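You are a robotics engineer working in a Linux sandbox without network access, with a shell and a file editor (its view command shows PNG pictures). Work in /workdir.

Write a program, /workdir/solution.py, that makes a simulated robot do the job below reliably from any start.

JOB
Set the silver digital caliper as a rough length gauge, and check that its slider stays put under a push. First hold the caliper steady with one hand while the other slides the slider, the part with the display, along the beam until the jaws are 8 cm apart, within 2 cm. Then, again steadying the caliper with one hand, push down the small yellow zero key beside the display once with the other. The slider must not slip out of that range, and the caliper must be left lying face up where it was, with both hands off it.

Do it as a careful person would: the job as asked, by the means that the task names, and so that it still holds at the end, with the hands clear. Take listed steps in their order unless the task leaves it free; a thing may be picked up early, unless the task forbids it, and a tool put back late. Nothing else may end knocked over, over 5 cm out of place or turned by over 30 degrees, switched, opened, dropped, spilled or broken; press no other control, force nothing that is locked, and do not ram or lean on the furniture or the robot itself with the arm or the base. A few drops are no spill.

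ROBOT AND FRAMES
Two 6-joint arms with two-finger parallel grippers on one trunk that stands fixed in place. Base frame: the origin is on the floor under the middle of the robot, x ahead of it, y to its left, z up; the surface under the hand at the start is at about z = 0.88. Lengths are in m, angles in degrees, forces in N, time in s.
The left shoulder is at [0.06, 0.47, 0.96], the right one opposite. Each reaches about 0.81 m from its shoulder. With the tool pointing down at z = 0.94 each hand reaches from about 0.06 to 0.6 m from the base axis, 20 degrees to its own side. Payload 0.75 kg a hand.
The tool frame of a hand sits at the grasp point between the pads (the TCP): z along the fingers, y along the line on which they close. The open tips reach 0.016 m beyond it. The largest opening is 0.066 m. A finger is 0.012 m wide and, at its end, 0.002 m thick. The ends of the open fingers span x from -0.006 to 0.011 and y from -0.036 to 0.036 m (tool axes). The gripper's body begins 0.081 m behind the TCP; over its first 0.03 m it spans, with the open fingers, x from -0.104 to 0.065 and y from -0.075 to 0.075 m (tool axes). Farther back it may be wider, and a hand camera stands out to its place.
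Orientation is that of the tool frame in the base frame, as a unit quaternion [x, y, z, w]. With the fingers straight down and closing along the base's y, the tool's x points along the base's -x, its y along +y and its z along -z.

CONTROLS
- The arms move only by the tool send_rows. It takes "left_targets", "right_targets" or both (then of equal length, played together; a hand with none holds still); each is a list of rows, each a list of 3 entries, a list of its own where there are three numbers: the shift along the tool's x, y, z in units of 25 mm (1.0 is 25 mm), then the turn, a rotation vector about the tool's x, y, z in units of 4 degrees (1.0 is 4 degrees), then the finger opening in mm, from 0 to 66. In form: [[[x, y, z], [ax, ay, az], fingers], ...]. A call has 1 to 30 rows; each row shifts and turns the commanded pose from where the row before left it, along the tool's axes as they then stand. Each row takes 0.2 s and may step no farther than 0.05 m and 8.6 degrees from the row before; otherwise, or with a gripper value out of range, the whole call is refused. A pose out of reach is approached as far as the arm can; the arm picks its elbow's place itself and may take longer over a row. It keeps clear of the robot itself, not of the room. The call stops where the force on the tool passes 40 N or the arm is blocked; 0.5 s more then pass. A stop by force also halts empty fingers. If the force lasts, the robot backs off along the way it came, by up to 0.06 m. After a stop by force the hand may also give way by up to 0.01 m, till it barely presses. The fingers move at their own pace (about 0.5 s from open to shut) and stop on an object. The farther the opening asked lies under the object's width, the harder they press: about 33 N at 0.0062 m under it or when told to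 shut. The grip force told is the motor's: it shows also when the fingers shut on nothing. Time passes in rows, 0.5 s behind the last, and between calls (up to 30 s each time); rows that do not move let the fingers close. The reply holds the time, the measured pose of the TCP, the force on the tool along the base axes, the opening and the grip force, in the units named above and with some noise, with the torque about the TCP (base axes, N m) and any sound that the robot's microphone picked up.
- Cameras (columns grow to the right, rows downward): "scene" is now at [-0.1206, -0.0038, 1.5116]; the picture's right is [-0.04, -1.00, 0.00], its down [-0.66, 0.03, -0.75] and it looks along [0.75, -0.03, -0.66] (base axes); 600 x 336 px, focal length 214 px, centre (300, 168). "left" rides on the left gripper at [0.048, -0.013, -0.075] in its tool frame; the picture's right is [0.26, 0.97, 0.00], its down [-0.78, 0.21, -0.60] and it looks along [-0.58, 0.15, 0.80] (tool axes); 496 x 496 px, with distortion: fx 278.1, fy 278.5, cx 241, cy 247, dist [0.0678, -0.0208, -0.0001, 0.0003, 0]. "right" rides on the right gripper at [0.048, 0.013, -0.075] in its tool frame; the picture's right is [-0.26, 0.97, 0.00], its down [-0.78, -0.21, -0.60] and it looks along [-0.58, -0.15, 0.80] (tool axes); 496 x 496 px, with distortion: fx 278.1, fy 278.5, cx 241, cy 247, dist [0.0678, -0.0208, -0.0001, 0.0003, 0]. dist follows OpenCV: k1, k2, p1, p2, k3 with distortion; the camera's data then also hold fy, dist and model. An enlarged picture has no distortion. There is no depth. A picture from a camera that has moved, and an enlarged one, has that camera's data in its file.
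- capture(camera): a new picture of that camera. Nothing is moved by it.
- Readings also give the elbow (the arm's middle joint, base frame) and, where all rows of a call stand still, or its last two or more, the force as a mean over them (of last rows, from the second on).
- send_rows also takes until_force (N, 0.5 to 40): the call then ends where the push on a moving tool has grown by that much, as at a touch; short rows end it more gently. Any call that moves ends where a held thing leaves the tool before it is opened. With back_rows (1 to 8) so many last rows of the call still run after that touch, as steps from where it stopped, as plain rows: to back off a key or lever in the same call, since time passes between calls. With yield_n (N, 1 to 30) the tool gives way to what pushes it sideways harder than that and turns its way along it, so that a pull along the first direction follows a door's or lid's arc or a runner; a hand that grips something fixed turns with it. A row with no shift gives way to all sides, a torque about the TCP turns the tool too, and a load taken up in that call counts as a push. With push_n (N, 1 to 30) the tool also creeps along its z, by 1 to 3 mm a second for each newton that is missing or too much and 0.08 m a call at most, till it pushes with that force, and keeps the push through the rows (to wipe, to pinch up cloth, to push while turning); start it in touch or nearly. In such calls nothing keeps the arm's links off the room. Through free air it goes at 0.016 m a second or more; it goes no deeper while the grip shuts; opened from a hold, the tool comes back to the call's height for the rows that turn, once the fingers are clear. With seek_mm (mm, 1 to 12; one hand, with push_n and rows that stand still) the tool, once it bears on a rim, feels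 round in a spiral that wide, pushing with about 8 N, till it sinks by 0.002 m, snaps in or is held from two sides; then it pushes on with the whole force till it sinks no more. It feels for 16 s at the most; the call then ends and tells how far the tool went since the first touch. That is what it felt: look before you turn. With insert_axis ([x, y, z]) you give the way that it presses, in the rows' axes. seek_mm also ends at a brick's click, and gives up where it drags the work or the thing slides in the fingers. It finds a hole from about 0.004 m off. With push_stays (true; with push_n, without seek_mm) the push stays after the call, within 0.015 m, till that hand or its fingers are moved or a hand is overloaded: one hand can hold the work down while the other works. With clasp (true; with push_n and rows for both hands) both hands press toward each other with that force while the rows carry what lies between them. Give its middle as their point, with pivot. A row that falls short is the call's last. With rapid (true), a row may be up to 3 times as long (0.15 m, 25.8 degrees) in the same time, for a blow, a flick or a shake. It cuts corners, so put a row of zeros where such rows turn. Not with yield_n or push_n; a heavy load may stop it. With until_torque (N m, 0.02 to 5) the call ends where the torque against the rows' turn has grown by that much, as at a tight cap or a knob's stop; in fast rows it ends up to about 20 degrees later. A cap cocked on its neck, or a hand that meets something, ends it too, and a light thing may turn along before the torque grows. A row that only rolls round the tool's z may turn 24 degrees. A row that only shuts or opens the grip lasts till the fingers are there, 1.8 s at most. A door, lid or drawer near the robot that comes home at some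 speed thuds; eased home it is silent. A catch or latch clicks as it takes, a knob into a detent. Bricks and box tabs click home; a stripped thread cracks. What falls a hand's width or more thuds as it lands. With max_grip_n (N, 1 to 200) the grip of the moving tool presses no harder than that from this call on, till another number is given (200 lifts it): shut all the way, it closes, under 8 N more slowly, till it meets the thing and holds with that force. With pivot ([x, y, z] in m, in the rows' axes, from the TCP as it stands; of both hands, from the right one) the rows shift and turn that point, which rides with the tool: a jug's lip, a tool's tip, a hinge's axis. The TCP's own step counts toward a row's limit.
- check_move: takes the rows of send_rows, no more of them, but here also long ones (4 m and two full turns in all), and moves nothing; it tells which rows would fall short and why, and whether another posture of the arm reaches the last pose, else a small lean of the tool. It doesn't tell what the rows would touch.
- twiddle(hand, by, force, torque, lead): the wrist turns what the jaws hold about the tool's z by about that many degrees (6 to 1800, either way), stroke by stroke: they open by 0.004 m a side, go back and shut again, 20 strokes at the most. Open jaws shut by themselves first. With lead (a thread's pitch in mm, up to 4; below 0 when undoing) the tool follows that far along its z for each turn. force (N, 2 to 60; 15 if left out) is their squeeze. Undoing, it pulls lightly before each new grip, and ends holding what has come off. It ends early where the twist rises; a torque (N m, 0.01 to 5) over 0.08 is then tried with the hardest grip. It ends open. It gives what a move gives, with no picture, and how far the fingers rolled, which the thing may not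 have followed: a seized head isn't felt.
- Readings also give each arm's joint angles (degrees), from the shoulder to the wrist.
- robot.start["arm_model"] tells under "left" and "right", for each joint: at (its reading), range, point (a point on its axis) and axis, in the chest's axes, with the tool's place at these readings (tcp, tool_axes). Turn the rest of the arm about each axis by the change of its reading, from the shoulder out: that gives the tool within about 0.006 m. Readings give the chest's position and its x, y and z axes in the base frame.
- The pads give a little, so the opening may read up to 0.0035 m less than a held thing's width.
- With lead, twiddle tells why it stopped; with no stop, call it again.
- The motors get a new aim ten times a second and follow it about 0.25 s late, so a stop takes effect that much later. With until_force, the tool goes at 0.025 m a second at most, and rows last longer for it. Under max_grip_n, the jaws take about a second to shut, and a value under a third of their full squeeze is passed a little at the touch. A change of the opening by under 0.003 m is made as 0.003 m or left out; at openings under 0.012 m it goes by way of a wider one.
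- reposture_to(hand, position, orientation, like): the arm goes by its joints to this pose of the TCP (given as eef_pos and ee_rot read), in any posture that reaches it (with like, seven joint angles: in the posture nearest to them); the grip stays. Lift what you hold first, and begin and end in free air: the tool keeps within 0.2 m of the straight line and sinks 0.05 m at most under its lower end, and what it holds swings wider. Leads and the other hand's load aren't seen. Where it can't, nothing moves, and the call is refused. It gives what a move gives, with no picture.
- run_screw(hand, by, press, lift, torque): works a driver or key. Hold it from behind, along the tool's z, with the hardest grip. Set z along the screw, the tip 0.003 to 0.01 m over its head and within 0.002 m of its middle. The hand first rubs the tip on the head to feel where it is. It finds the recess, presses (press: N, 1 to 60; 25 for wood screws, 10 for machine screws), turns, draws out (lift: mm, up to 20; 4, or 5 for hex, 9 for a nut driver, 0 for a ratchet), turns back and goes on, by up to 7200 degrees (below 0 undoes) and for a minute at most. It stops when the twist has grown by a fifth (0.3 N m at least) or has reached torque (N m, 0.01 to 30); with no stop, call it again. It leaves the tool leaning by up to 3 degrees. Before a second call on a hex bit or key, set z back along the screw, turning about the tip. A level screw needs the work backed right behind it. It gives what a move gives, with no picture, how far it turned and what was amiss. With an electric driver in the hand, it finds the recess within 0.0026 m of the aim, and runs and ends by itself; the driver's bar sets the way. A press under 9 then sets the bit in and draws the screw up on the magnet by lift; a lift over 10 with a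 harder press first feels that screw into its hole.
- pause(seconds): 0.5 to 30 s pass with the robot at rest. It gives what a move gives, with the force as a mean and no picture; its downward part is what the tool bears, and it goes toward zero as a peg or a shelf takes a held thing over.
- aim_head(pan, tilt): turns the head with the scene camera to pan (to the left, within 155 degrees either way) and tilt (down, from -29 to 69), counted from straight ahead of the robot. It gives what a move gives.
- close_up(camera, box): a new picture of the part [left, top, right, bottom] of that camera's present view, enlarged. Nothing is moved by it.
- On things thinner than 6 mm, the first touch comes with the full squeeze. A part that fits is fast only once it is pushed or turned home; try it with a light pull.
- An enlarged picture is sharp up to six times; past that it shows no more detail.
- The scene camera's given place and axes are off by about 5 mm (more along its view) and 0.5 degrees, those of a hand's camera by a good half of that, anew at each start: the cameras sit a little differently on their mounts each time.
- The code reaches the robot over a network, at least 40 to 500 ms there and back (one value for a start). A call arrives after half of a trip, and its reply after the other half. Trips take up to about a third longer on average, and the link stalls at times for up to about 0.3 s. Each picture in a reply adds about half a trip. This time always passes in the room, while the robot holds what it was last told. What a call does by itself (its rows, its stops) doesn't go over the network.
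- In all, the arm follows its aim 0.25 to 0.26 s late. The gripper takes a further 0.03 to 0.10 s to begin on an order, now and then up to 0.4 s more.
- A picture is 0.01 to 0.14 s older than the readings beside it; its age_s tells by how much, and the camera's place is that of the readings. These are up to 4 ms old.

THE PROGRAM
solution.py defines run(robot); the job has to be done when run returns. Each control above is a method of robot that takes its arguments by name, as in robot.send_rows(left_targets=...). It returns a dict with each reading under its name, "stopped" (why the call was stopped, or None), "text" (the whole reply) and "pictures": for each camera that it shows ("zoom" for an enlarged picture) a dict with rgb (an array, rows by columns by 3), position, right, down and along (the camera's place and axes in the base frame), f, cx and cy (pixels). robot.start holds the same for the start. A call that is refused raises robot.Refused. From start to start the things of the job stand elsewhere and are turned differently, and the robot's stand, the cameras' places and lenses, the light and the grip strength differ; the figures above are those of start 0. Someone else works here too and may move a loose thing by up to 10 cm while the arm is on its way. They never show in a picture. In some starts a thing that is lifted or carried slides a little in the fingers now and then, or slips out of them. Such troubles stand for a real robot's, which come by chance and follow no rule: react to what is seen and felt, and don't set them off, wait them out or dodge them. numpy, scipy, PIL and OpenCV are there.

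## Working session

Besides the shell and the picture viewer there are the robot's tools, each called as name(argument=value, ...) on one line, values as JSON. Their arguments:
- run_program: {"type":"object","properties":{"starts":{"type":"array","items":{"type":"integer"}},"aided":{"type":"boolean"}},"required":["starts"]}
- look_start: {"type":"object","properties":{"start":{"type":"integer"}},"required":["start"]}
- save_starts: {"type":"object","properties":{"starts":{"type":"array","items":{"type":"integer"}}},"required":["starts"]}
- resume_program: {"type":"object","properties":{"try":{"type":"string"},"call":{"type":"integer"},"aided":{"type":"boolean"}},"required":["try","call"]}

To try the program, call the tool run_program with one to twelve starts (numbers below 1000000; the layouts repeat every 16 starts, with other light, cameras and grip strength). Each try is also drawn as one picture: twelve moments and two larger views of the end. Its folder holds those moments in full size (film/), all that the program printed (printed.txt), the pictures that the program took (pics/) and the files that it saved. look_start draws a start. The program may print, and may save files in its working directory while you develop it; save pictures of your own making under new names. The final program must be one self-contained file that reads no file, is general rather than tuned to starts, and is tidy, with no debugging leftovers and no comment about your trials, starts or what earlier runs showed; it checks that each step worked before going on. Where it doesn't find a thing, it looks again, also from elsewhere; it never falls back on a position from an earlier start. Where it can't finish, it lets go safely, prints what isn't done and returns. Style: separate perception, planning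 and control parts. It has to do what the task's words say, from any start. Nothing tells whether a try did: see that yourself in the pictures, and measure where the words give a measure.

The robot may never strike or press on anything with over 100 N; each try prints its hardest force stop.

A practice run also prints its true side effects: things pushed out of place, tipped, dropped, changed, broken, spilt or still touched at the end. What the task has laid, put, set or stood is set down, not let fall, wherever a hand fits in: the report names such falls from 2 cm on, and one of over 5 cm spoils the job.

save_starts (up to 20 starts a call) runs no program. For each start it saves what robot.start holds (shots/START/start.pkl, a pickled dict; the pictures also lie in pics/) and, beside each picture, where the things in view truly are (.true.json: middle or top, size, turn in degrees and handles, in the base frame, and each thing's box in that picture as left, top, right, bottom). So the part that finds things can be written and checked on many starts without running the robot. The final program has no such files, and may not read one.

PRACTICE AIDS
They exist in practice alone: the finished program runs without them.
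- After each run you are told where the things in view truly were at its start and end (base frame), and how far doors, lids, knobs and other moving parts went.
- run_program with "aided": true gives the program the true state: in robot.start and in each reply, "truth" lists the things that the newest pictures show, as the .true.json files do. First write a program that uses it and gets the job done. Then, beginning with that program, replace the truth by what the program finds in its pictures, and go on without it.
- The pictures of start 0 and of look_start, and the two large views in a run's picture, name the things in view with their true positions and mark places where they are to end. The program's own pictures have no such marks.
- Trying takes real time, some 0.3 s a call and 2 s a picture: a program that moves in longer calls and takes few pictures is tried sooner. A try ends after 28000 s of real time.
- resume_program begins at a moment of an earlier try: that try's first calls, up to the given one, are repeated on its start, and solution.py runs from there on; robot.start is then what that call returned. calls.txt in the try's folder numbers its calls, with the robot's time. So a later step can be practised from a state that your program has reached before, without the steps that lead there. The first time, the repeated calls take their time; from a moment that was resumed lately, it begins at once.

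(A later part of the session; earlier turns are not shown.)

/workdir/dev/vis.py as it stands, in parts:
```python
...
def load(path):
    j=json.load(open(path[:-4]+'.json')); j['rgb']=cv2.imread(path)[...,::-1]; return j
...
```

```bash
cd /workdir && cat src/d_planning.py src/e_control.py
```

```text
# ======================================================================== planning

SHOULDERS = {"left": np.array([0.06, 0.47, 0.96]), "right": np.array([0.06, -0.47, 0.96])}
UPPER_ARM, FOREARM, WRIST_TO_TCP = np.array([0.0595, 0.0, 0.3]), 0.3, 0.1998
# Waist, shoulder, elbow, forearm roll, wrist pitch, wrist roll.  The ranges leave out
# the stretched elbow and the straight wrist, where the arm cannot be steered finely.
JOINT_RANGES = np.array([[-170, 170], [-100, 66], [32, 170], [-130, 130], [12, 122], [-168, 168]])
JOINT_COMFORT = np.array([10, 15, 35, 30, 25, 20])

GRIP_SPOT = np.array([218.0, 0.0, -3.3]) * MM     # on the bench, to both sides of the beam's tail
PUSH_SPOT = np.array([1.3, -2.0, 3.0]) * MM       # on the slider's front face, jaws shut
KEY_SPOT = ZERO_KEY - [0.0, 0.7 * MM, 0.0]        # toward the rim, clear of the display
RUN_UP = 10 * MM
SURVEY_SPOT = np.array([10.0, 0.0, 70.0]) * MM    # both jaws are in sight from here
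GRIP_HOVERS = np.array([100, 40, 12]) * MM
KEY_HOVERS = np.array([40, 14, 5]) * MM
LEAST_ROOM, AMPLE_ROOM = 8 * MM, 45 * MM


def joints_for(hand, tool):
    wrist = tool[:3, 3] - WRIST_TO_TCP * tool[:3, 2] - SHOULDERS[hand]
    upper, crank = np.linalg.norm(UPPER_ARM), np.arctan2(UPPER_ARM[0], UPPER_ARM[2])
    bend = np.arccos(np.clip((wrist @ wrist - upper ** 2 - FOREARM ** 2) / (2 * upper * FOREARM), -1, 1))
    waist = np.arctan2(wrist[1], wrist[0])
    shoulder = (np.arctan2(np.hypot(*wrist[:2]), wrist[2]) - crank
                - np.arctan2(FOREARM * np.sin(bend), upper + FOREARM * np.cos(bend)))
    rest = turn("ZY", np.degrees([waist, shoulder + bend + crank])).T @ tool[:3, :3]
    return np.degrees([waist, shoulder, bend + crank, np.arctan2(rest[1, 2], rest[0, 2]),
                       np.arccos(np.clip(rest[2, 2], -1, 1)), np.arctan2(rest[2, 1], -rest[2, 0])])


def arm_at(hand, joints):
    """The elbow, the wrist and the tool's pose."""
    elbow = SHOULDERS[hand] + turn("ZY", joints[:2]) @ UPPER_ARM
    forearm = turn("ZY", [joints[0], joints[1] + joints[2]])
    wrist = elbow + FOREARM * forearm[:, 2]
    rotation = forearm @ turn("ZYZ", joints[3:])
    return elbow, wrist, make_pose(rotation, wrist + WRIST_TO_TCP * rotation[:, 2])


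def tool_for(hand, joints):
    return arm_at(hand, joints)[2]


def arm_balls(hand, joints):
    elbow, wrist, tool = arm_at(hand, joints)
    return np.r_[np.c_[transform(tool, HAND_BALLS[:, :3]), HAND_BALLS[:, 3]],
                 np.c_[np.linspace(wrist, elbow, 7)[1:], np.full(6, 38 * MM)]]


def room_between(balls, others):
    apart = np.linalg.norm(balls[:, None, :3] - others[:, :3], axis=2)
    return np.min(apart - balls[:, 3:] - others[:, 3])


def rest_pose(hand):
    """Beside the work, out of the head camera's sight of it."""
    side = np.sign(SHOULDERS[hand][1])
    return make_pose(turn("ZX", [180, 180]), [0.27, 0.31 * side, 1.12])


def tool_over(caliper, attitude, spot, height=0.0):
    """The tool's pose that has the fingertips at a height over a spot of the caliper."""
    rotation = turn("z", heading(caliper.pose)) @ attitude
    return make_pose(rotation, caliper.at(spot) + height * UP - lowest_tip(rotation))


def along_beam(length):
    return np.array([length, 0.0, 0.0])


@dataclass(frozen=True)
class Stance:
    """How one hand stands to the caliper for its share of the job."""
    hand: str
    attitude: np.ndarray     # the tool's rotation in a level frame along the beam
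    cost: float
    balls: np.ndarray        # all that the arm takes up while it works
    way_in: np.ndarray       # and on its way from rest


def crowding(room):
    return np.inf if room < LEAST_ROOM else 3 * max(0.0, 1 - room / AMPLE_ROOM) ** 2


def try_stance(caliper, hand, attitude, spots, cost):
    """The stance in which a hand visits the spots in their order, or None if it cannot."""
    joints = np.array([joints_for(hand, tool_over(caliper, attitude, spot)) for spot in spots])
    margins = np.minimum(joints - JOINT_RANGES[:, 0], JOINT_RANGES[:, 1] - joints).min(axis=0)
    if margins.min() < 0 or np.ptp(joints, axis=0).max() > 90:
        return None
    balls = np.array([arm_balls(hand, posture) for posture in joints])
    body = balls[:, FINGER_BALLS:]
    cost += 3 * np.sum(np.maximum(0, 1 - margins / JOINT_COMFORT) ** 2)
    cost += crowding(np.min(body[..., 2] - body[..., 3]) - BENCH_Z)
    way_in = [arm_balls(hand, posture)
              for posture in np.linspace(joints_for(hand, rest_pose(hand)), joints[0], 8)]
    return Stance(hand, attitude, cost, np.concatenate(balls), np.concatenate(way_in))


def holding_stances(caliper):
    """The fingers close level across the beam; the hand may lean along it."""
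    spots = [GRIP_SPOT + GRIP_HOVERS[0] * UP, GRIP_SPOT]
    for hand, facing, lean in product(HANDS, (0, 180), range(-40, 41, 5)):
        yield try_stance(caliper, hand, turn("ZYX", [facing, lean, 180]), spots, 0.5 * (lean / 30) ** 2)


def working_stances(caliper):
    """The tips' edge lies about across the beam, its end at the camera a little raised."""
    key = KEY_SPOT + along_beam(GAP)
    spots = [SURVEY_SPOT, PUSH_SPOT - along_beam(RUN_UP), PUSH_SPOT + along_beam(GAP),
             key + KEY_HOVERS[0] * UP, key]
    for hand, skew, pitch, lean in product(HANDS, range(-75, 76, 15), (-12, -22), range(-40, 41, 10)):
        attitude = turn("ZYX", [90 + skew, pitch, 180 + lean])
        overhang = max(0.0, -attitude[0, 2])
        yield try_stance(caliper, hand, attitude, spots,
                         (skew / 75) ** 2 + 0.3 * (pitch / 22) ** 2 + 0.4 * (lean / 40) ** 2 + 6 * overhang ** 2)


def plan_stances(caliper):
    """The easiest pair of stances, holding and working, in which the arms keep apart."""
    holding, working = ([stance for stance in stances(caliper) if stance]
                        for stances in (holding_stances, working_stances))
    pairs = sorted(((hold, work) for hold, work in product(holding, working) if hold.hand != work.hand),
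                   key=lambda pair: pair[0].cost + pair[1].cost)
    best, least = None, np.inf
    for hold, work in pairs:
        if hold.cost + work.cost >= least:
            break
        standing = hold.balls[len(hold.balls) // 2:]
        resting = work.way_in[:len(standing)]
        room = min(room_between(standing, np.r_[work.balls, work.way_in]), room_between(resting, hold.way_in))
        if hold.cost + work.cost + crowding(room) < least:
            best, least = (hold, work), hold.cost + work.cost + crowding(room)
    if best is None:
        raise JobError("the two hands cannot both get at the caliper")
    return best


# ========================================================================= control

ROW_SHIFT, ROW_TURN, ROWS_A_CALL = 25 * MM, 4.0, 30
FAST, SLOW, GENTLE = 22 * MM, 6 * MM, 2 * MM       # the mean way of a row
# How far friction keeps each joint from its aim after it has risen, and after it has fallen.
FIRST_LAGS = np.array([[-0.2, -0.55, -0.45, -0.2, -0.15, -0.3], [0.2, 1.65, 0.45, 0.2, 0.5, 0.3]])
READING_NOISE = np.array([0.06, 0.1, 0.2, 0.4, 0.3, 0.6])
JOINT_STIFFNESS = np.array([165, 275, 400, 40, 40, np.inf])    # N m / rad


def row_between(start, end, opening):
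    step = np.linalg.inv(start) @ end
    return [(step[:3, 3] / ROW_SHIFT).tolist(),
            (np.degrees(rotation_vector(step[:3, :3])) / ROW_TURN).tolist(), float(opening / MM)]


class Arm:
    """One soft arm.  Its poses are those that its camera has confirmed, not the bare readings."""

    def __init__(self, robot, hand):
        self.robot, self.hand, self.reply = robot, hand, robot.start
        self.aim, self.opening = self.reading, OPEN
        self.lags = FIRST_LAGS.copy()
        self.twist, self.shift = np.eye(3), np.zeros(3)
        self.mount = np.linalg.inv(self.reading) @ camera_pose(robot.start["pictures"][hand])

    @property
    def reading(self):
        return make_pose(Rotation.from_quat(self.reply[f"{self.hand}_ee_rot"]).as_matrix(),
                         self.reply[f"{self.hand}_eef_pos"])

    @property
    def width(self):
        return max(0.0, self.reply[f"{self.hand}_width"])

    @property
    def tool(self):
        return self.corrected(self.reading)

    @property
    def tip(self):
        return self.tool[:3, 3] + lowest_tip(self.tool[:3, :3])

    @property
    def balls(self):
        return arm_balls(self.hand, joints_for(self.hand, self.reading))

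    def corrected(self, reading):
        return make_pose(self.twist @ reading[:3, :3], reading[:3, 3] + self.shift)

    def correct(self, tool):
        """Take in where the tool has been seen to be."""
        reading = self.reading
        self.twist, self.shift = tool[:3, :3] @ reading[:3, :3].T, tool[:3, 3] - reading[:3, 3]

    def play(self, aims):
        """Send the arm through the aims, a row for each."""
        for first in range(0, len(aims), ROWS_A_CALL):
            poses = [self.aim, *aims[first:first + ROWS_A_CALL]]
            rows = [row_between(a, b, self.opening) for a, b in zip(poses[:-1], poses[1:])]
            self.reply, self.aim = self.robot.send_rows(**{f"{self.hand}_targets": rows}), poses[-1]
            if self.reply["stopped"]:
                self.aim = self.reading
                raise JobError(f"the {self.hand} arm was stopped: {self.reply['stopped']}")

    def set_fingers(self, opening):
        self.opening = opening
        self.play([self.aim] * 4)

    def way(self, start, end, pace, eased=True):
        """Aims from one set of joint angles to another."""
        length, angle = distance(tool_for(self.hand, start), tool_for(self.hand, end))
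        count = int(np.ceil(max(length / pace, angle / 4, np.abs(end - start).max() / 4, 1e-6)))
        shares = np.arange(1, count + 1) / count
        if eased:
            shares = (1 - np.cos(np.pi * shares)) / 2
        return [tool_for(self.hand, start + share * (end - start)) for share in shares]

    def wind_up(self, joints, force):
        """How far past their places the joints must aim to press with a force."""
        here = tool_for(self.hand, joints)[:3, 3]
        levers = np.array([tool_for(self.hand, joints + 0.1 * unit)[:3, 3] - here for unit in np.eye(6)])
        return np.degrees(levers @ force / np.radians(0.1) / JOINT_STIFFNESS)

    def move(self, goal, pace=SLOW, force=None):
        """One move that aims past the goal by each joint's lag, and by a force if it ends in touch."""
        start, aimed = joints_for(self.hand, self.reading), joints_for(self.hand, self.aim)
        end = joints_for(self.hand, make_pose(self.twist.T @ goal[:3, :3], goal[:3, 3] - self.shift))
        lag = np.clip(start - aimed, *self.lags)
        sure = np.clip(np.array([end - start, start - end]) / READING_NOISE, 0, 1)
        lag += np.sum(sure * (self.lags - lag), axis=0)
        last = end - lag + (0 if force is None else self.wind_up(end, force))
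        aims = self.way(aimed, start - lag, FAST) + self.way(start - lag, last, pace, eased=force is None)
        self.play(aims + aims[-1:] * 2)
        if force is None:
            self.learn_lags(start, last)

    def learn_lags(self, start, aimed):
        """A joint that has turned lags by its full friction; one that has not, by no more."""
        now = joints_for(self.hand, self.reading)
        turned = np.array([now - start, start - now]) > 3 * READING_NOISE
        beyond = now - aimed - np.clip(now - aimed, *self.lags)
        change = np.where(turned.any(axis=0), turned * (now - aimed - self.lags), beyond)
        self.lags = np.sort(self.lags + 0.5 * np.clip(change, -0.5, 0.5), axis=0)

    def reach(self, goal, tolerance, pace=SLOW):
        """Move until the tool is at the goal."""
        for _ in range(6):
            length, angle = distance(self.tool, goal)
            if length < tolerance and angle < 1.5:
                return
            self.move(goal, pace)
        if distance(self.tool, goal)[0] > tolerance + 2 * MM:
            raise JobError(f"the {self.hand} hand does not get to where it is sent")

    def rise(self, height):
        self.move(make_pose(position=height * UP) @ self.tool)

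    def rest(self):
        self.opening = OPEN
        self.move(self.corrected(rest_pose(self.hand)), FAST)
```

```bash
cd /workdir && cat src/f_job.py dev/footer.py dev/x_press.py
```

```text
# ============================================================================= job

WORK_AREA = (0.15, -0.4, 0.66, 0.4)
HEAD_VIEWS = ((0, 50), (25, 45), (-25, 45), (0, 62))      # pan and tilt
GRIP_OPENING = 36 * MM
BENCH_TOUCH, KEY_PUSH = 3.0, 7.0                           # N


class Job:
    def __init__(self, robot):
        self.robot = robot
        self.arms = {hand: Arm(robot, hand) for hand in HANDS}
        self.caliper = self.holding = self.working = None

    @property
    def holder(self):
        return self.arms[self.holding.hand]

    @property
    def worker(self):
        return self.arms[self.working.hand]

    # ---- looking

    def picture(self, camera):
        return self.robot.capture(camera=camera)["pictures"][camera]

    def measure_camera(self, arm):
        """Find how a hand's camera sits, by the open fingers in its picture."""
        for picture in (self.robot.start["pictures"][arm.hand], self.picture(arm.hand)):
            view = View(picture, arm.mount, channel=np.max)
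            fit = fit_fingers(view, np.eye(4), arm.width)
            if fit:
                arm.mount = np.linalg.inv(fit.pose) @ view.pose
                return
        raise JobError(f"the {arm.hand} camera does not show its fingers")

    def head_look(self, overview, guess):
        """The caliper as the head camera sees it near a guess, or None."""
        corners = guess.at([[u, v, 0.0] for u in (-0.04, BEAM_LENGTH + 0.03) for v in (-0.07, 0.04)])
        picture = self.robot.close_up(camera="scene", box=overview.box_around(corners))["pictures"]["zoom"]
        view = View(picture, balls=np.concatenate([arm.balls for arm in self.arms.values()]))
        fit = fit_from_head(view, guess)
        if fit.share() > 0.7:
            return Caliper.lying(*fit.pose[:2, 3], heading(fit.pose), fit.gap)
        return None

    def find_caliper(self):
        for pan, tilt in HEAD_VIEWS:
            self.robot.aim_head(pan=pan, tilt=tilt)
            overview = View(self.picture("scene"))
            for _, guess in scan_bench(overview, WORK_AREA, 0.0)[:2]:
                caliper = self.head_look(overview, guess)
                if caliper:
                    return caliper
        raise JobError("no caliper is to be seen")

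    def hand_look(self, arm, rough=False, gap_doubt=0.5 * MM):
        """Measure where a hand is against the caliper."""
        picture = self.picture(arm.hand)
        tool = arm.tool
        other = self.worker if arm is self.holder else self.holder
        view = View(picture, tool @ arm.mount, other.balls)
        view.cover_fingers(tool, arm.width)
        fit = fit_from_hand(view, self.caliper, tool, rough, gap_doubt)
        if fit.share() < 0.6:
            raise CaliperMoved(f"the {arm.hand} camera does not show the caliper where it was")
        self.caliper = self.caliper.with_gap(fit.gap)
        arm.correct(self.caliper.pose @ np.linalg.inv(fit.pose) @ tool)
        return fit

    # ---- the steps

    def take_hold(self):
        arm, attitude = self.holder, self.holding.attitude
        for height in GRIP_HOVERS:
            first = height == GRIP_HOVERS[0]
            arm.move(tool_over(self.caliper, attitude, GRIP_SPOT, height), FAST if first else SLOW)
            self.hand_look(arm, rough=first)
            arm.opening = GRIP_OPENING
        arm.move(tool_over(self.caliper, attitude, GRIP_SPOT), GENTLE, -BENCH_TOUCH * UP)
        self.hand_look(arm)
        arm.set_fingers(0.0)
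        self.hand_look(arm)
        if abs(arm.width - BEAM_WIDTH) > 4.5 * MM:
            raise CaliperMoved("the fingers did not close on the beam")
        self.caliper = self.head_look(View(self.picture("scene")), self.caliper) or self.caliper

    def survey(self, rough, gap_doubt):
        arm = self.worker
        arm.move(tool_over(self.caliper, self.working.attitude, SURVEY_SPOT), FAST)
        arm.set_fingers(OPEN)
        self.hand_look(arm, rough, gap_doubt)

    def push_slider(self):
        arm, attitude = self.worker, self.working.attitude
        start = PUSH_SPOT + along_beam(self.caliper.gap - RUN_UP)
        arm.move(tool_over(self.caliper, attitude, start, 40 * MM))
        self.hand_look(arm)
        arm.set_fingers(0.0)
        arm.move(tool_over(self.caliper, attitude, start, 15 * MM))
        self.hand_look(arm)
        arm.move(tool_over(self.caliper, attitude, start))
        self.hand_look(arm)
        forward = self.caliper.pose[:3, 0]
        force = 1.0
        for gap in np.arange(self.caliper.gap + 5 * MM, GAP + 1 * MM, 15 * MM):
            arm.move(tool_over(self.caliper.with_gap(gap), attitude, PUSH_SPOT + along_beam(gap)), force=force * forward)
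            done = transform(np.linalg.inv(self.caliper.pose), arm.tip)[0] - PUSH_SPOT[0]
            force = np.clip(force + 400 * (gap - done), 0, 12)
            self.caliper = self.caliper.with_gap(max(self.caliper.gap, done))
            self.hand_look(arm, gap_doubt=2 * MM)
        arm.move(make_pose(position=-6 * MM * forward + 3 * MM * UP) @ arm.tool)
        arm.rise(25 * MM)

    def press_key(self):
        arm, attitude = self.worker, self.working.attitude

        def over_key(height):
            return tool_over(self.caliper, attitude, KEY_SPOT + along_beam(self.caliper.gap), height)

        arm.move(over_key(KEY_HOVERS[0]))
        self.hand_look(arm)
        arm.set_fingers(0.0)
        for height in KEY_HOVERS[1:]:
            arm.reach(over_key(height), 0.8 * MM)
            self.hand_look(arm)
        arm.reach(over_key(KEY_HOVERS[-1] - 1 * MM), 0.8 * MM)
        arm.move(over_key(-1 * MM), GENTLE, -KEY_PUSH * UP)
        self.hand_look(arm)
        arm.rise(KEY_HOVERS[0])

    def let_go(self):
        self.worker.rise(50 * MM)
        self.worker.rest()
        self.holder.set_fingers(GRIP_OPENING)
        self.holder.rise(80 * MM)
        self.holder.rest()

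    def do(self):
        for arm in self.arms.values():
            arm.rest()
            self.measure_camera(arm)
        self.caliper = self.find_caliper()
        self.holding, self.working = plan_stances(self.caliper)
        self.take_hold()
        self.survey(True, 0.5 * MM)
        self.push_slider()
        self.survey(False, 4 * MM)
        self.press_key()
        self.survey(False, 2 * MM)
        self.let_go()
        self.caliper = self.head_look(View(self.picture("scene")), self.caliper)


def run(robot):
    Job(robot).do()


# ---------------------------------------------------------------- development only
import pickle as _pk
np.set_printoptions(suppress=True, precision=1, linewidth=220)
_log = open("dev.log", "w")
_J = {}
_n = [0]
_calls = []
def _say(*a): print(*a, file=_log, flush=True)
def _truth(r):
    for t in r.get("truth", []) or []:
        _J[t["name"]] = t
    return " ".join(f"{t['name'].split()[1]}={t['now']*1e3:.1f}" for t in r.get("truth", []) or [] if t["name"].startswith("caliper") and "now" in t)
def _overlay(view, fit, name, edges=None):
    sc = 1.0
    im = np.ascontiguousarray(view.rgb[..., ::-1].astype("u1"))
    cs, _ = cv2.findContours(view.covered, cv2.RETR_LIST, cv2.CHAIN_APPROX_SIMPLE)
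    cv2.drawContours(im, cs, -1, (255, 128, 0), 1)
    m = CaliperModel(FINE_EDGES, fit.pose, np.zeros(3), 0, 0, fit.gap)
    e, px, n, w = m.layout(view, np.zeros(7)); sh = view.shows(px); err = find_steps(view, px, n, 2, .14)
    for p, s, r in zip(px, sh, err):
        if s: cv2.circle(im, tuple(int(v) for v in np.round(p * 16)), 12, (0, 255, 0) if abs(r) < 1.2 else (0, 0, 255), -1, cv2.LINE_AA, 4)
    k = view.project(transform(fit.pose, ZERO_KEY + [fit.gap, 0, 0]))
    cv2.drawMarker(im, tuple(int(v) for v in np.clip(np.round(k), -999, 999)), (0, 255, 255), cv2.MARKER_CROSS, 8)
    cv2.putText(im, name, (4, 14), 0, .45, (0, 255, 255))
    cv2.imwrite(f"ov_{name}.jpg", im)
def _fmt(f): return " ".join(f"{p[0]}{f.found[p]:.0f}/{f.expected[p]:.0f}" for p in sorted(f.found))
def _wrap_fit(fn, tag):
    def g(view, caliper, *a, **k):
        fit = fn(view, caliper, *a, **k); _n[0] += 1
        _overlay(view, fit, f"{_n[0]:02d}{tag}")
        extra = ""
        if tag == "hand":
            tool = a[0]; tip = tool[:3, 3] + lowest_tip(tool[:3, :3])
            extra = f"tip {transform(np.linalg.inv(fit.pose), tip) * 1e3} was {transform(np.linalg.inv(caliper.pose), tip) * 1e3}"
        else:
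            extra = f"at {transform(fit.pose, [.11, -.012, 0]) * 1e3} yaw {heading(fit.pose):.1f}"
        _say(f"  LOOK{_n[0]:02d} {tag} {_fmt(fit)} st {fit.state} gap {fit.gap * 1e3:.1f} {extra} {_J.get('last', '')}")
        _pk.dump((dict(pose=view.pose, balls=view.balls), caliper.pose, caliper.gap, a, k, fit.pose, fit.gap, _J.get("call"), _J.get("w")), open(f"fit_{_n[0]:02d}.pkl", "wb"))
        return fit
    return g
fit_from_hand = _wrap_fit(fit_from_hand, "hand"); fit_from_head = _wrap_fit(fit_from_head, "head")
_move = Arm.move
def _mv(self, goal, pace=SLOW, force=None):
    try: return _move(self, goal, pace, force)
    finally:
        job = _J["job"]; c = job.caliper
        R = np.eye(3) if c is None else c.pose[:3, :3].T
        tip = self.tip * 1e3 if c is None else transform(np.linalg.inv(c.pose), self.tip) * 1e3
        r = self.reply
        _say(f"{r['time']:.0f}s c{_J.get('call')} {self.hand[0]} tip {tip} err {R @ (self.tool[:3, 3] - goal[:3, 3]) * 1e3} {distance(self.tool, goal)[1]:.1f} F {R @ r[self.hand + '_contact_force']} w {self.width * 1e3:.1f}", "" if force is None else f"push {np.linalg.norm(force):.1f}", r["stopped"] or "")
Arm.move = _mv
def _wrap_step(name):
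    fn = getattr(Job, name)
    def g(self, *a, **k):
        _say("==", name); return fn(self, *a, **k)
    setattr(Job, name, g)
for _name in ("take_hold", "survey", "push_slider", "press_key", "let_go", "find_caliper"):
    if hasattr(Job, _name): _wrap_step(_name)
_plan = plan_stances
def plan_stances(c):
    h, w = _plan(c)
    eul = lambda R: np.round(Rotation.from_matrix(R @ turn("x", 180)).as_euler("ZYX", degrees=True))
    _say("PLAN", h.hand, eul(h.attitude), f"{h.cost:.1f}", eul(w.attitude), f"{w.cost:.1f}")
    return h, w
_init = Job.__init__
def _ini(self, robot): _J["job"] = self; _init(self, robot)
Job.__init__ = _ini
class _Spy:
    def __init__(s, r): s._r = r; s.start = r.start; s.Refused = r.Refused; s.keys = set(r.start); _J["call"] = 0
    def __getattr__(s, name):
        def g(**k):
            out = getattr(s._r, name)(**k); _J["call"] += 1
            if "truth" in out: _J["last"] = _truth(out)
            if "left_width" in out: _J["w"] = (out["left_width"], out["right_width"])
            for line in out["text"].splitlines():
                if any(w in line.lower() for w in ("sound", "heard", "click", "thud", "short", "reach")): _say("  TEXT", line[:200])
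            _calls.append((name, k, {a: b for a, b in out.items() if a != "pictures"}))
            return out
        return g
_run = run
def run(robot):
    try: _run(_Spy(robot))
    finally: _pk.dump(_calls, open("calls.pkl", "wb"))

def press_key(self):
    arm, attitude = self.worker, self.working.attitude
    def over_key(height, du=0, dv=0):
        return tool_over(self.caliper, attitude, KEY_SPOT + along_beam(self.caliper.gap) + [du*MM, dv*MM, 0], height)
    arm.move(over_key(KEY_HOVERS[0])); self.hand_look(arm); arm.set_fingers(0.0)
    n = lambda: (arm.reply.get('heard') or '').count('click')
    res = {}
    for rep in range(8):
      for pace, F in ((1.5, 6), (3, 6), (5, 6)):
        arm.move(over_key(14*MM))
        if rep % 3 == 0 and pace == 1.5: self.hand_look(arm)
        arm.move(over_key(-1*MM), pace*MM, -F*UP); a = n()
        arm.move(over_key(28*MM)); res[pace] = res.get(pace, '') + str(a) + '+' * n()
    print(res)
Job.press_key = press_key
```

```bash
cd /workdir && ls runs && for d in runs/008* runs/009* runs/012*; do echo "## $d"; sed -n '/== push_slider/,/== survey/p' $d/dev.log | cut -c1-190 | head -24; done; python - <<'E'
import pickle,glob,json
c=pickle.load(open(glob.glob('/workdir/runs/008*/calls.pkl')[0],'rb'))
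seen=set()
for n,k,r in c:
    if n not in seen: seen.add(n); print(n, [a for a in r])
for s in range(16):
    t=json.load(open(glob.glob(f'/workdir/shots/{s}/pics/*scene*.true.json')[0]))
    t=t if isinstance(t,list) else t.get('things',t)
    print(s,[(x['name'],x.get('now')) for x in t])
E
```

```text
002_start0
003_start0
004_start0
005_start15
006_start15
007_start12
008_start0
009_start0
010_start0
010_start5
011_start5
012_start11
012_start13
012_start15
012_start3
## runs/008_start0
== push_slider
  NEWKEY left_mean force [15.95, -13.65, 0.1]
  NEWKEY right_mean force [-2.49, -2.4, 7.36]
  NEWKEY left joints allow a turn about the tool's z of [20.0, -320.0]
62s c30 l tip [-8.1 -3.1 35.2] err [ 1.4 -0.9 -7.8] 0.9 F [12.9 14.9  0.2] w 66.1  
  NEWKEY taken 
  LOOK09 hand b110/110 h132/132 s289/291 t12/12 st [ 0.  -0.1 -0.3 -0.1 -0.2  0.3  0.2] gap 0.2 tip [-10.   -1.7  34.3] was [-9.5 -1.9 35.2] slider=0.1 zero=-0.0 power=-0.0 lock=0.0
  NEWKEY left_mean force [12.5, -10.89, -2.16]
  NEWKEY right_mean force [-2.5, -2.15, 7.86]
  NEWKEY left joints allow a turn about the tool's z of [20.0, -320.0]
  NEWKEY left_mean force [2.67, -3.04, 6.88]
  NEWKEY right_mean force [-2.03, -1.77, 7.55]
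  NEWKEY left joints allow a turn about the tool's z of [20.0, -330.0]
67s c33 l tip [-8.8 -1.5 18.7] err [0.  0.5 0.7] 0.1 F [2.9 3.5 7.7] w 0.0  
  NEWKEY taken 
  LOOK10 hand b95/95 h26/26 s148/148 t0/0 st [-0.2 -0.1 -0.  -0.2  0.  -0.  -0.1] gap 0.2 tip [-10.5  -0.   18.3] was [-10.5  -0.6  18.3] slider=0.1 zero=-0.0 power=-0.0 lock=0.0
  NEWKEY left_mean force [2.93, -2.47, 7.12]
  NEWKEY right_mean force [-1.93, -1.69, 8.41]
  NEWKEY left joints allow a turn about the tool's z of [20.0, -330.0]
70s c35 l tip [-9.4 -1.8  2.1] err [-0.8  0.2 -0.9] 0.1 F [2.4 3.7 7.1] w 0.0  
  NEWKEY left_mean force [-13.47, 11.48, -1.25]
  NEWKEY right_mean force [-1.67, -1.92, 7.83]
  NEWKEY left joints allow a turn about the tool's z of [20.0, -330.0]
72s c36 l tip [-9.3 -2.9  1.3] err [-0.6 -0.8 -1.7] 0.3 F [-11.8 -14.5  -1.6] w 0.0  
## runs/009_start0
## runs/012_start11
== push_slider
38s c24 l tip [-11.9  -0.6  35.9] err [-2.1  1.2 -7. ] 1.1 F [18.1 -1.8 -2.2] w 66.0  
  LOOK09 hand b20/20 h137/137 s249/258 t0/0 st [-0.5 -0.1  0.   0.2  0.3  0.   0.1] gap 0.1 tip [-11.5  -1.7  35.8] was [-11.9  -0.6  35.9] 
43s c27 l tip [-9.  -0.1 15.6] err [ 0.2  1.8 -2.3] 0.7 F [ 2.7 -0.8  5.8] w 0.0  
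  LOOK10 hand b27/27 h24/24 s68/79 t0/0 st [ 0.1 -0.   0.1  0.3  0.1  0.1 -0.1] gap 0.0 tip [-8.9 -1.  15.4] was [-9.  -0.1 15.6] 
45s c29 l tip [-9.2 -0.3  2.1] err [-0.4  1.6 -0.9] 0.4 F [ 2.8 -0.1  6.8] w 0.0  
  LOOK11 hand b23/23 h0/0 s68/82 t0/0 st [-0.  -0.1  0.1  0.1  0.2  0.2 -0. ] gap 0.0 tip [-8.8 -0.9  1.6] was [-9.2 -0.3  2.1] 
47s c31 l tip [5.3 0.1 3.1] err [-0.9  1.9 -0.1] 0.9 F [-7.2  0.8  1.9] w 0.0 push 1.0 
  LOOK12 hand b25/25 h21/21 s55/62 t0/0 st [-0.  -0.  -0.  -0.1  0.2  0.3 -0.1] gap 3.8 tip [6.  0.1 2. ] was [5.3 0.1 3. ] 
49s c33 l tip [21.4 -0.2  2.4] err [ 0.2  1.7 -1.1] 0.8 F [-18.8   1.2  -0. ] w 0.0 push 1.4 
  LOOK13 hand b26/26 h27/32 s54/60 t0/0 st [ 0.2  0.2 -0.1  0.  -0.2  0.1 -0.3] gap 19.5 tip [20.9  0.1  1.6] was [21.4 -0.2  1.9] 
51s c35 l tip [36.  -1.   1.7] err [-0.3  1.  -1.8] 0.7 F [-21.3   0.6   0.2] w 0.0 push 1.4 
  LOOK14 hand b41/41 h55/55 s58/70 t0/0 st [ 0.3  0.2 -0.  -0.1 -0.3 -0.2 -0.4] gap 33.9 tip [35.2 -0.3  1.8] was [36.  -1.   1.2] 
53s c37 l tip [49.6 -0.1  1.4] err [-1.7  1.9 -2.3] 0.4 F [-21.6   1.1  -0.8] w 0.0 push 1.5 
  LOOK15 hand b59/59 h106/106 s59/67 t0/0 st [ 0.1  0.1  0.   0.1 -0.1  0.1 -0.2] gap 47.8 tip [49.2 -0.1  0.6] was [49.6 -0.1  0.8] 
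56s c39 l tip [65.9 -0.3  1.9] err [-0.4  1.6 -1.9] 0.8 F [-23.2   1.    0. ] w 0.0 push 2.2 
  LOOK16 hand b97/97 h0/0 s60/68 t0/0 st [ 0.   0.1 -0.1 -0.1  0.3  0.1 -0.2] gap 64.1 tip [66.8 -0.2  0.7] was [65.9 -0.3  1.1] 
58s c41 l tip [80.7 -1.4  1.3] err [-0.6  0.5 -2.7] 0.8 F [-25.6   1.3  -1.1] w 0.0 push 2.4 
  LOOK17 hand b106/106 h0/0 s73/86 t0/0 st [ 0.1 -0.1  0.  -0.2  0.3  0.  -0.2] gap 79.0 tip [81.8 -1.2  0.4] was [80.8 -1.4  0.4] 
60s c43 l tip [76.2 -0.2 -3.1] err [ 0.6  0.8 -6.3] 0.8 F [22.6 -1.5 -1.8] w 0.0  
62s c44 l tip [74.9 -0.1 15.6] err [-0.2  0.1 -6.2] 0.9 F [-1.8  0.2 -9.1] w 0.0  
== survey
## runs/012_start13
== push_slider
51s c24 l tip [-7.8 -0.8 43.6] err [1.3 1.2 0.6] 0.3 F [  7.4 -10.4   1.1] w 66.1  
  LOOK09 hand b107/107 h127/127 s294/299 t0/0 st [-0.3  0.  -0.1 -0.2  0.1  0.1 -0.3] gap 0.3 tip [-8.4 -0.3 43.2] was [-7.8 -0.8 43.6] 
56s c27 l tip [-8.1 -0.8 19.5] err [0.5 1.1 1.5] 0.3 F [-2.4  3.4  6.4] w 0.0  
  LOOK10 hand b78/78 h0/0 s168/219 t0/0 st [-0.1 -0.1 -0.1 -0.1 -0.   0.   0. ] gap 0.3 tip [-8.6 -0.8 19.4] was [-8.1 -0.8 19.5] 
59s c29 l tip [-8.6 -0.9  4.9] err [-0.3  1.1  1.9] 0.1 F [-1.7  3.8  6. ] w 0.0  
  LOOK11 hand b56/56 h0/0 s215/252 t0/0 st [-0.   0.1 -0.  -0.1  0.  -0.   0. ] gap 0.3 tip [-8.9 -0.8  5. ] was [-8.6 -0.9  4.9] 
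62s c31 l tip [ 4.6 -2.7  0.9] err [-1.9 -0.7 -2.3] 0.6 F [-14.   19.2   0.1] w 0.0 push 1.0 
  LOOK12 hand b58/58 h0/0 s205/252 t0/0 st [-0.  -0.1  0.  -1.  -0.2  0.1  0.7] gap 4.7 tip [ 1.5 -2.3  0.5] was [ 4.6 -2.7  0.8] 
65s c33 l tip [20.3 -1.4  1. ] err [-1.3  0.7 -2.4] 0.2 F [-12.6  18.1  -1.5] w 0.0 push 1.8 
  LOOK13 hand b68/68 h0/0 s212/256 t0/0 st [-0.3 -0.1 -0.4 -0.8 -0.8 -0.   0.7] gap 20.3 tip [17.2 -2.9  0.6] was [20.3 -1.4  0.6] 
68s c35 l tip [36.1 -1.8  1.7] err [-0.5  0.2 -1.9] 0.4 F [-11.5  17.4  -2.5] w 0.0 push 2.3 
  LOOK14 hand b59/59 h0/0 s213/256 t0/0 st [-0.  -0.  -0.1 -0.9 -0.6  0.2  0.7] gap 36.2 tip [33.  -2.4  0.6] was [36.1 -1.8  1.1] 
72s c37 l tip [52.5 -2.7  1.6] err [ 0.9 -0.6 -1.9] 0.5 F [-11.   17.8  -2.1] w 0.0 push 2.5 
  LOOK15 hand b59/59 h0/0 s196/254 t0/0 st [ 0.  -0.  -0.  -1.  -0.3 -0.   0.7] gap 52.6 tip [49.3 -2.4  0.9] was [52.5 -2.7  1. ] 
74s c39 l tip [67.2 -2.5  1.7] err [ 0.7 -0.5 -2. ] 0.4 F [-10.2  18.5  -2.3] w 0.0 push 2.1 
  LOOK16 hand b60/60 h5/34 s182/248 t0/0 st [ 0.  -0.3 -0.  -0.9 -0.3  0.1  0.8] gap 67.6 tip [64.5 -2.4  0.6] was [67.3 -2.5  1. ] 
78s c41 l tip [78.7 -2.7  2.3] err [-2.7 -0.7 -1.4] 0.6 F [-9.6 17.8 -0.6] w 0.0 push 1.9 
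  LOOK17 hand b81/81 h0/105 s196/255 t0/0 st [-0.1 -0.2 -0.1 -1.  -0.4  0.4  0.7] gap 78.8 tip [75.7 -2.8  0.5] was [78.7 -2.7  1.7] 
80s c43 l tip [70.9 -2.7  4.2] err [1.3 0.1 0.8] 0.2 F [  6.2 -15.6  -1.9] w 0.0  
83s c44 l tip [69.1 -2.9 25.4] err [-0.7 -0.1 -3.7] 0.4 F [ 0.8 -0.3 -9.7] w 0.0  
== survey
## runs/012_start15
== push_slider
44s c25 l tip [-9.4 -2.  43.1] err [0.  0.1 0.1] 0.4 F [ 11.5 -22.8  -3.8] w 66.1  
  LOOK09 hand b109/113 h121/121 s255/278 t13/39 st [ 0.  -0.   0.1  0.2 -0.   0.1 -0.2] gap 0.0 tip [-9.2 -2.4 42.9] was [-9.4 -2.  43.1] 
49s c28 l tip [-8.6 -1.2 19.2] err [0.3 0.8 1.2] 0.6 F [-2.8  5.6  7. ] w 0.0  
  LOOK10 hand b110/113 h36/36 s213/216 t0/0 st [-0.4 -0.2  0.1  0.  -0.1  0.  -0.1] gap -0.0 tip [-8.8 -1.8 19.1] was [-8.6 -1.2 19.2] 
51s c30 l tip [-8.8 -1.2  2.8] err [-0.2  0.8 -0.2] 0.2 F [-2.5  6.   4.4] w 0.0  
  LOOK11 hand b89/89 h12/12 s227/231 t0/0 st [-0.2 -0.1  0.2  0.2 -0.2  0.1 -0. ] gap -0.0 tip [-8.8 -2.1  2.5] was [-8.8 -1.2  2.8] 
53s c32 l tip [ 3.2 -3.3 -0.3] err [-3.  -1.4 -3.5] 0.7 F [-13.1  20.7  -0.2] w 0.0 push 1.0 
  LOOK12 hand b91/91 h0/0 s215/219 t0/0 st [-0.1 -0.2  0.  -0.8 -0.3  0.2  0.5] gap 3.0 tip [ 0.9 -2.7 -1. ] was [ 3.2 -3.3 -0.4] 
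56s c34 l tip [22.3 -3.  -0.1] err [ 0.9 -0.9 -3.7] 0.9 F [-9.7 18.5 -1.7] w 0.0 push 2.2 
  LOOK13 hand b92/92 h0/0 s220/224 t0/0 st [-0.   0.   0.1 -0.5 -0.5  0.1  0.5] gap 22.0 tip [20.1 -3.1 -1.1] was [22.3 -3.  -0.7] 
58s c36 l tip [36.1 -3.  -0.9] err [-0.3 -0.9 -4.4] 0.8 F [-9.9 21.3 -2.1] w 0.0 push 1.8 
  LOOK14 hand b82/93 h0/0 s220/223 t0/0 st [ 0.1  0.1 -0.1 -0.5 -0.5 -0.   0.5] gap 35.7 tip [33.9 -3.2 -1.3] was [36.1 -3.  -1.3] 
60s c38 l tip [50.6 -3.1 -0.5] err [-0.7 -1.  -4.1] 1.0 F [-10.2  21.8  -1.5] w 0.0 push 1.9 
  LOOK15 hand b68/83 h143/159 s195/220 t0/57 st [ 0.1 -0.5 -0.   1.5  0.8  1.   2.6] gap 54.5 tip [55.8 -4.3 -3.8] was [50.6 -3.1 -1.1] 
63s c40 l tip [67.  -3.8 -1.7] err [ 0.7 -1.6 -5.3] 1.2 F [-9.7 22.2 -3.4] w 0.0 push 2.1 
  LOOK16 hand b94/106 h103/155 s214/217 t16/62 st [ 0.1  0.3 -0.  -0.1  0.4 -0.8  1.8] gap 69.3 tip [67.3 -2.6  0.2] was [67.  -3.8 -2.3] 
65s c42 l tip [81.1 -2.7 -0.4] err [-0.1 -0.6 -4.1] 0.7 F [-9.  21.4 -0. ] w 0.0 push 1.9 
  LOOK17 hand b115/125 h84/127 s208/220 t0/46 st [-0.   0.4  0.2 -0.   0.   0.2  1.3] gap 82.5 tip [81.1 -2.5 -1.7] was [81.2 -2.7 -1. ] 
67s c44 l tip [74.8 -3.5  1.9] err [-0.1 -0.9  0.8] 0.2 F [  6.5 -20.4  -1.6] w 0.0  
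69s c45 l tip [72.9 -5.2 20.9] err [-0.9 -1.7 -5.9] 1.0 F [ 1.3 -1.9 -9.2] w 0.0  
== survey
## runs/012_start3
== push_slider
41s c24 l tip [-10.7  -2.6  42.6] err [-1.4 -0.6 -0.4] 0.1 F [ 5.6 -6.4 -5.8] w 66.0  
  LOOK09 hand b98/98 h123/123 s289/304 t0/0 st [ 0.1  0.   0.   0.   0.2  0.1 -0.2] gap 0.1 tip [-10.4  -3.2  42.2] was [-10.7  -2.6  42.6] 
46s c27 l tip [-9.2 -2.4 19.6] err [-0.4 -0.2  1.5] 0.6 F [ 0.1 -0.6  5.1] w 0.0  
  LOOK10 hand b96/96 h31/31 s229/257 t0/0 st [-0.2  0.2 -0.1  0.1  0.1  0.1 -0.4] gap -0.1 tip [-9.1 -2.7 19.3] was [-9.2 -2.4 19.6] 
48s c29 l tip [-8.4 -3.8  4.3] err [ 0.  -1.8  1.3] 0.3 F [ 0.  -2.5  5.4] w 0.0  
  LOOK11 hand b91/91 h17/17 s246/280 t0/0 st [ 0.   0.1 -0.1 -0.2  0.3  0.3 -0. ] gap -0.1 tip [-7.5 -4.4  3.5] was [-8.4 -3.8  4.3] 
50s c31 l tip [ 4.3 -1.4  1.3] err [-1.9  0.5 -1.8] 0.6 F [-12.   11.9   2.3] w 0.0 push 1.0 
  LOOK12 hand b105/105 h0/0 s230/266 t0/0 st [ 0.2  0.2 -0.5  1.2  0.1  0.2  0.7] gap 4.4 tip [ 1.2 -2.8  0.6] was [ 4.3 -1.4  1.2] 
53s c33 l tip [20.3 -0.7  3.1] err [-0.9  1.2 -0.4] 0.6 F [-12.3  11.7   1.6] w 0.0 push 1.8 
  LOOK13 hand b104/104 h0/0 s223/257 t0/0 st [ 0.1 -0.  -0.3  0.9  0.   0.   0.5] gap 20.1 tip [17.9 -1.6  2.5] was [20.3 -0.7  2.7] 
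55s c35 l tip [35.5 -1.7  3.4] err [-0.8  0.3 -0.2] 0.4 F [-12.6  10.4   3.2] w 0.0 push 2.1 
  LOOK14 hand b95/95 h0/0 s220/255 t0/0 st [ 0.  -0.1 -0.2  0.7 -0.1  0.1  0.4] gap 35.1 tip [33.5 -2.   2.5] was [35.5 -1.7  2.9] 
58s c37 l tip [50.4 -1.9  4.2] err [-0.8  0.1  0.6] 0.3 F [-13.6  11.4   2.2] w 0.0 push 2.4 
  LOOK15 hand b93/93 h0/0 s217/244 t14/14 st [-0.1  0.2 -0.2  0.  -0.1 -0.1  0.2] gap 49.4 tip [50.2 -1.5  4. ] was [50.4 -1.9  3.6] 
60s c39 l tip [67.4 -0.9  5.8] err [1.2 1.1 2. ] 0.3 F [-13.2  10.2   1.4] w 0.0 push 2.8 
  LOOK16 hand b90/95 h0/28 s184/212 t21/36 st [-0.2 -0.6  0.2 -1.2  0.1 -0.4 -1. ] gap 64.0 tip [70.6  0.1  6.2] was [67.4 -0.9  5. ] 
62s c41 l tip [81.3 -1.1  6.3] err [0.  0.9 2.4] 0.2 F [-12.5  11.4   3.9] w 0.0 push 2.3 
  LOOK17 hand b85/106 h11/40 s163/188 t29/51 st [-0.1 -1.2  0.7 -2.7  0.7 -0.4 -2.4] gap 75.1 tip [89.3 -0.5  6.4] was [81.3 -1.1  5.4] 
64s c43 l tip [84.9  1.   6.7] err [ 1.7  1.4 -2.6] 0.3 F [ 15.3 -14.1  -3.3] w 0.0  
67s c44 l tip [83.1  2.1 27.9] err [-0.7  1.1 -3.7] 0.5 F [ 1.7  0.1 -8.8] w 0.0  
== survey
send_rows ['stopped', 'text', 'time', 'left_eef_pos', 'left_ee_rot', 'left_contact_force', 'left_mean force', 'left_torque', 'left_width', 'left_grip_force', 'left_joint angles', 'left_elbow', 'right_eef_pos', 'right_ee_rot', 'right_contact_force', 'right_mean force', 'right_torque', 'right_width', 'right_grip_force', 'right_joint angles', 'right_elbow', "left joints allow a turn about the tool's z of", 'chest position', 'chest axes', 'head pan, tilt', 'truth']
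capture ['stopped', 'text', 'taken', 'truth']
aim_head ['stopped', 'text', 'time', 'left_eef_pos', 'left_ee_rot', 'left_contact_force', 'left_torque', 'left_width', 'left_grip_force', 'left_joint angles', 'left_elbow', 'right_eef_pos', 'right_ee_rot', 'right_contact_force', 'right_torque', 'right_width', 'right_grip_force', 'right_joint angles', 'right_elbow', 'chest position', 'chest axes', 'head pan, tilt', 'truth']
close_up ['stopped', 'text', '7.32 times; it has an f, cx and cy of its own', 'truth']
0 [('digital caliper', None), ('caliper slider', -0.0), ('caliper power key', -0.0), ('steel block', None), ('aluminium block', None), ('vise knob', -0.0)]
1 [('digital caliper', None), ('caliper slider', -0.0), ('caliper zero key', -0.0), ('caliper power key', -0.0), ('steel block', None), ('aluminium block', None)]
2 [('digital caliper', None), ('caliper slider', -0.0), ('steel block', None), ('short clamp bolt', None), ('flange nut', None)]
3 [('digital caliper', None), ('caliper slider', -0.0), ('caliper zero key', -0.0), ('caliper lock screw', 0.0), ('caliper power key', -0.0), ('flange nut', None), ('short clamp bolt', None), ('steel block', None), ("short bolt's clamp plate", 0.011), ('aluminium block', None)]
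4 [('digital caliper', None), ('caliper slider', -0.0), ('caliper power key', -0.0), ('steel block', None), ('aluminium block', None), ('short clamp bolt', None), ('flange nut', None), ('grinder switch', -12.0)]
5 [('digital caliper', None), ('caliper slider', -0.0), ('caliper zero key', -0.0), ('caliper power key', -0.0), ('caliper lock screw', 0.0), ('flange nut', None), ('short clamp bolt', None), ("short bolt's clamp plate", 0.011), ('steel block', None), ('grinder switch', -12.0), ('small plastic bag', None), ('small brass washer', None), ('large brass washer', None)]
6 [('digital caliper', None), ('caliper slider', -0.0), ('caliper zero key', -0.0), ('caliper power key', -0.0), ('caliper lock screw', 0.0), ('steel block', None), ('short clamp bolt', None), ('flange nut', None), ('aluminium block', None), ("short bolt's clamp plate", 0.011)]
7 [('digital caliper', None), ('caliper slider', -0.0), ('caliper zero key', -0.0), ('caliper power key', -0.0), ('short clamp bolt', None), ('flange nut', None), ("short bolt's clamp plate", 0.011), ('steel block', None), ('grinder switch', -12.0), ('aluminium block', None), ('small plastic bag', None), ('large brass washer', None), ('small brass washer', None)]
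8 [('digital caliper', None), ('caliper slider', -0.0), ('caliper zero key', -0.0), ('caliper power key', -0.0), ('steel block', None), ('aluminium block', None), ('grinder switch', -12.0), ('short clamp bolt', None), ('flange nut', None), ('vise knob', -0.0), ("short bolt's clamp plate", 0.011)]
9 [('digital caliper', None), ('caliper slider', -0.0), ('caliper zero key', -0.0), ('caliper power key', -0.0), ('caliper lock screw', 0.0), ('flange nut', None), ('short clamp bolt', None), ("short bolt's clamp plate", 0.011), ('steel block', None)]
10 [('digital caliper', None), ('caliper slider', -0.0), ('caliper zero key', -0.0), ('caliper power key', -0.0), ('steel block', None)]
11 [('digital caliper', None), ('caliper slider', -0.0), ('caliper zero key', -0.0), ('caliper power key', -0.0), ('vise jaw', -0.0), ('drill vise', None), ('vise knob', -0.0), ('aluminium block', None), ('brass block', None), ('spur gear', None), ('steel bush', None), ('steel block', None), ('short clamp bolt', None), ('flange nut', None), ("short bolt's clamp plate", 0.011)]
12 [('digital caliper', None), ('caliper slider', -0.0), ('steel block', None)]
13 [('digital caliper', None), ('caliper slider', -0.0), ('caliper zero key', -0.0), ('aluminium block', None), ('steel block', None), ('vise knob', -0.0), ('brass block', None), ('grinder switch', -12.0), ('short clamp bolt', None), ('small plastic bag', None), ("short bolt's clamp plate", 0.011), ('flange nut', None)]
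14 [('digital caliper', None), ('caliper slider', -0.0), ('caliper zero key', -0.0), ('aluminium block', None), ('steel block', None), ('vise knob', -0.0)]
15 [('digital caliper', None), ('caliper slider', -0.0), ('caliper zero key', -0.0), ('aluminium block', None), ('steel block', None), ('vise knob', -0.0), ('front handwheel grip', 0.0), ('brass block', None), ('front handwheel', -0.1)]sed: can't read runs/009_start0/dev.log: No such file or directory
```

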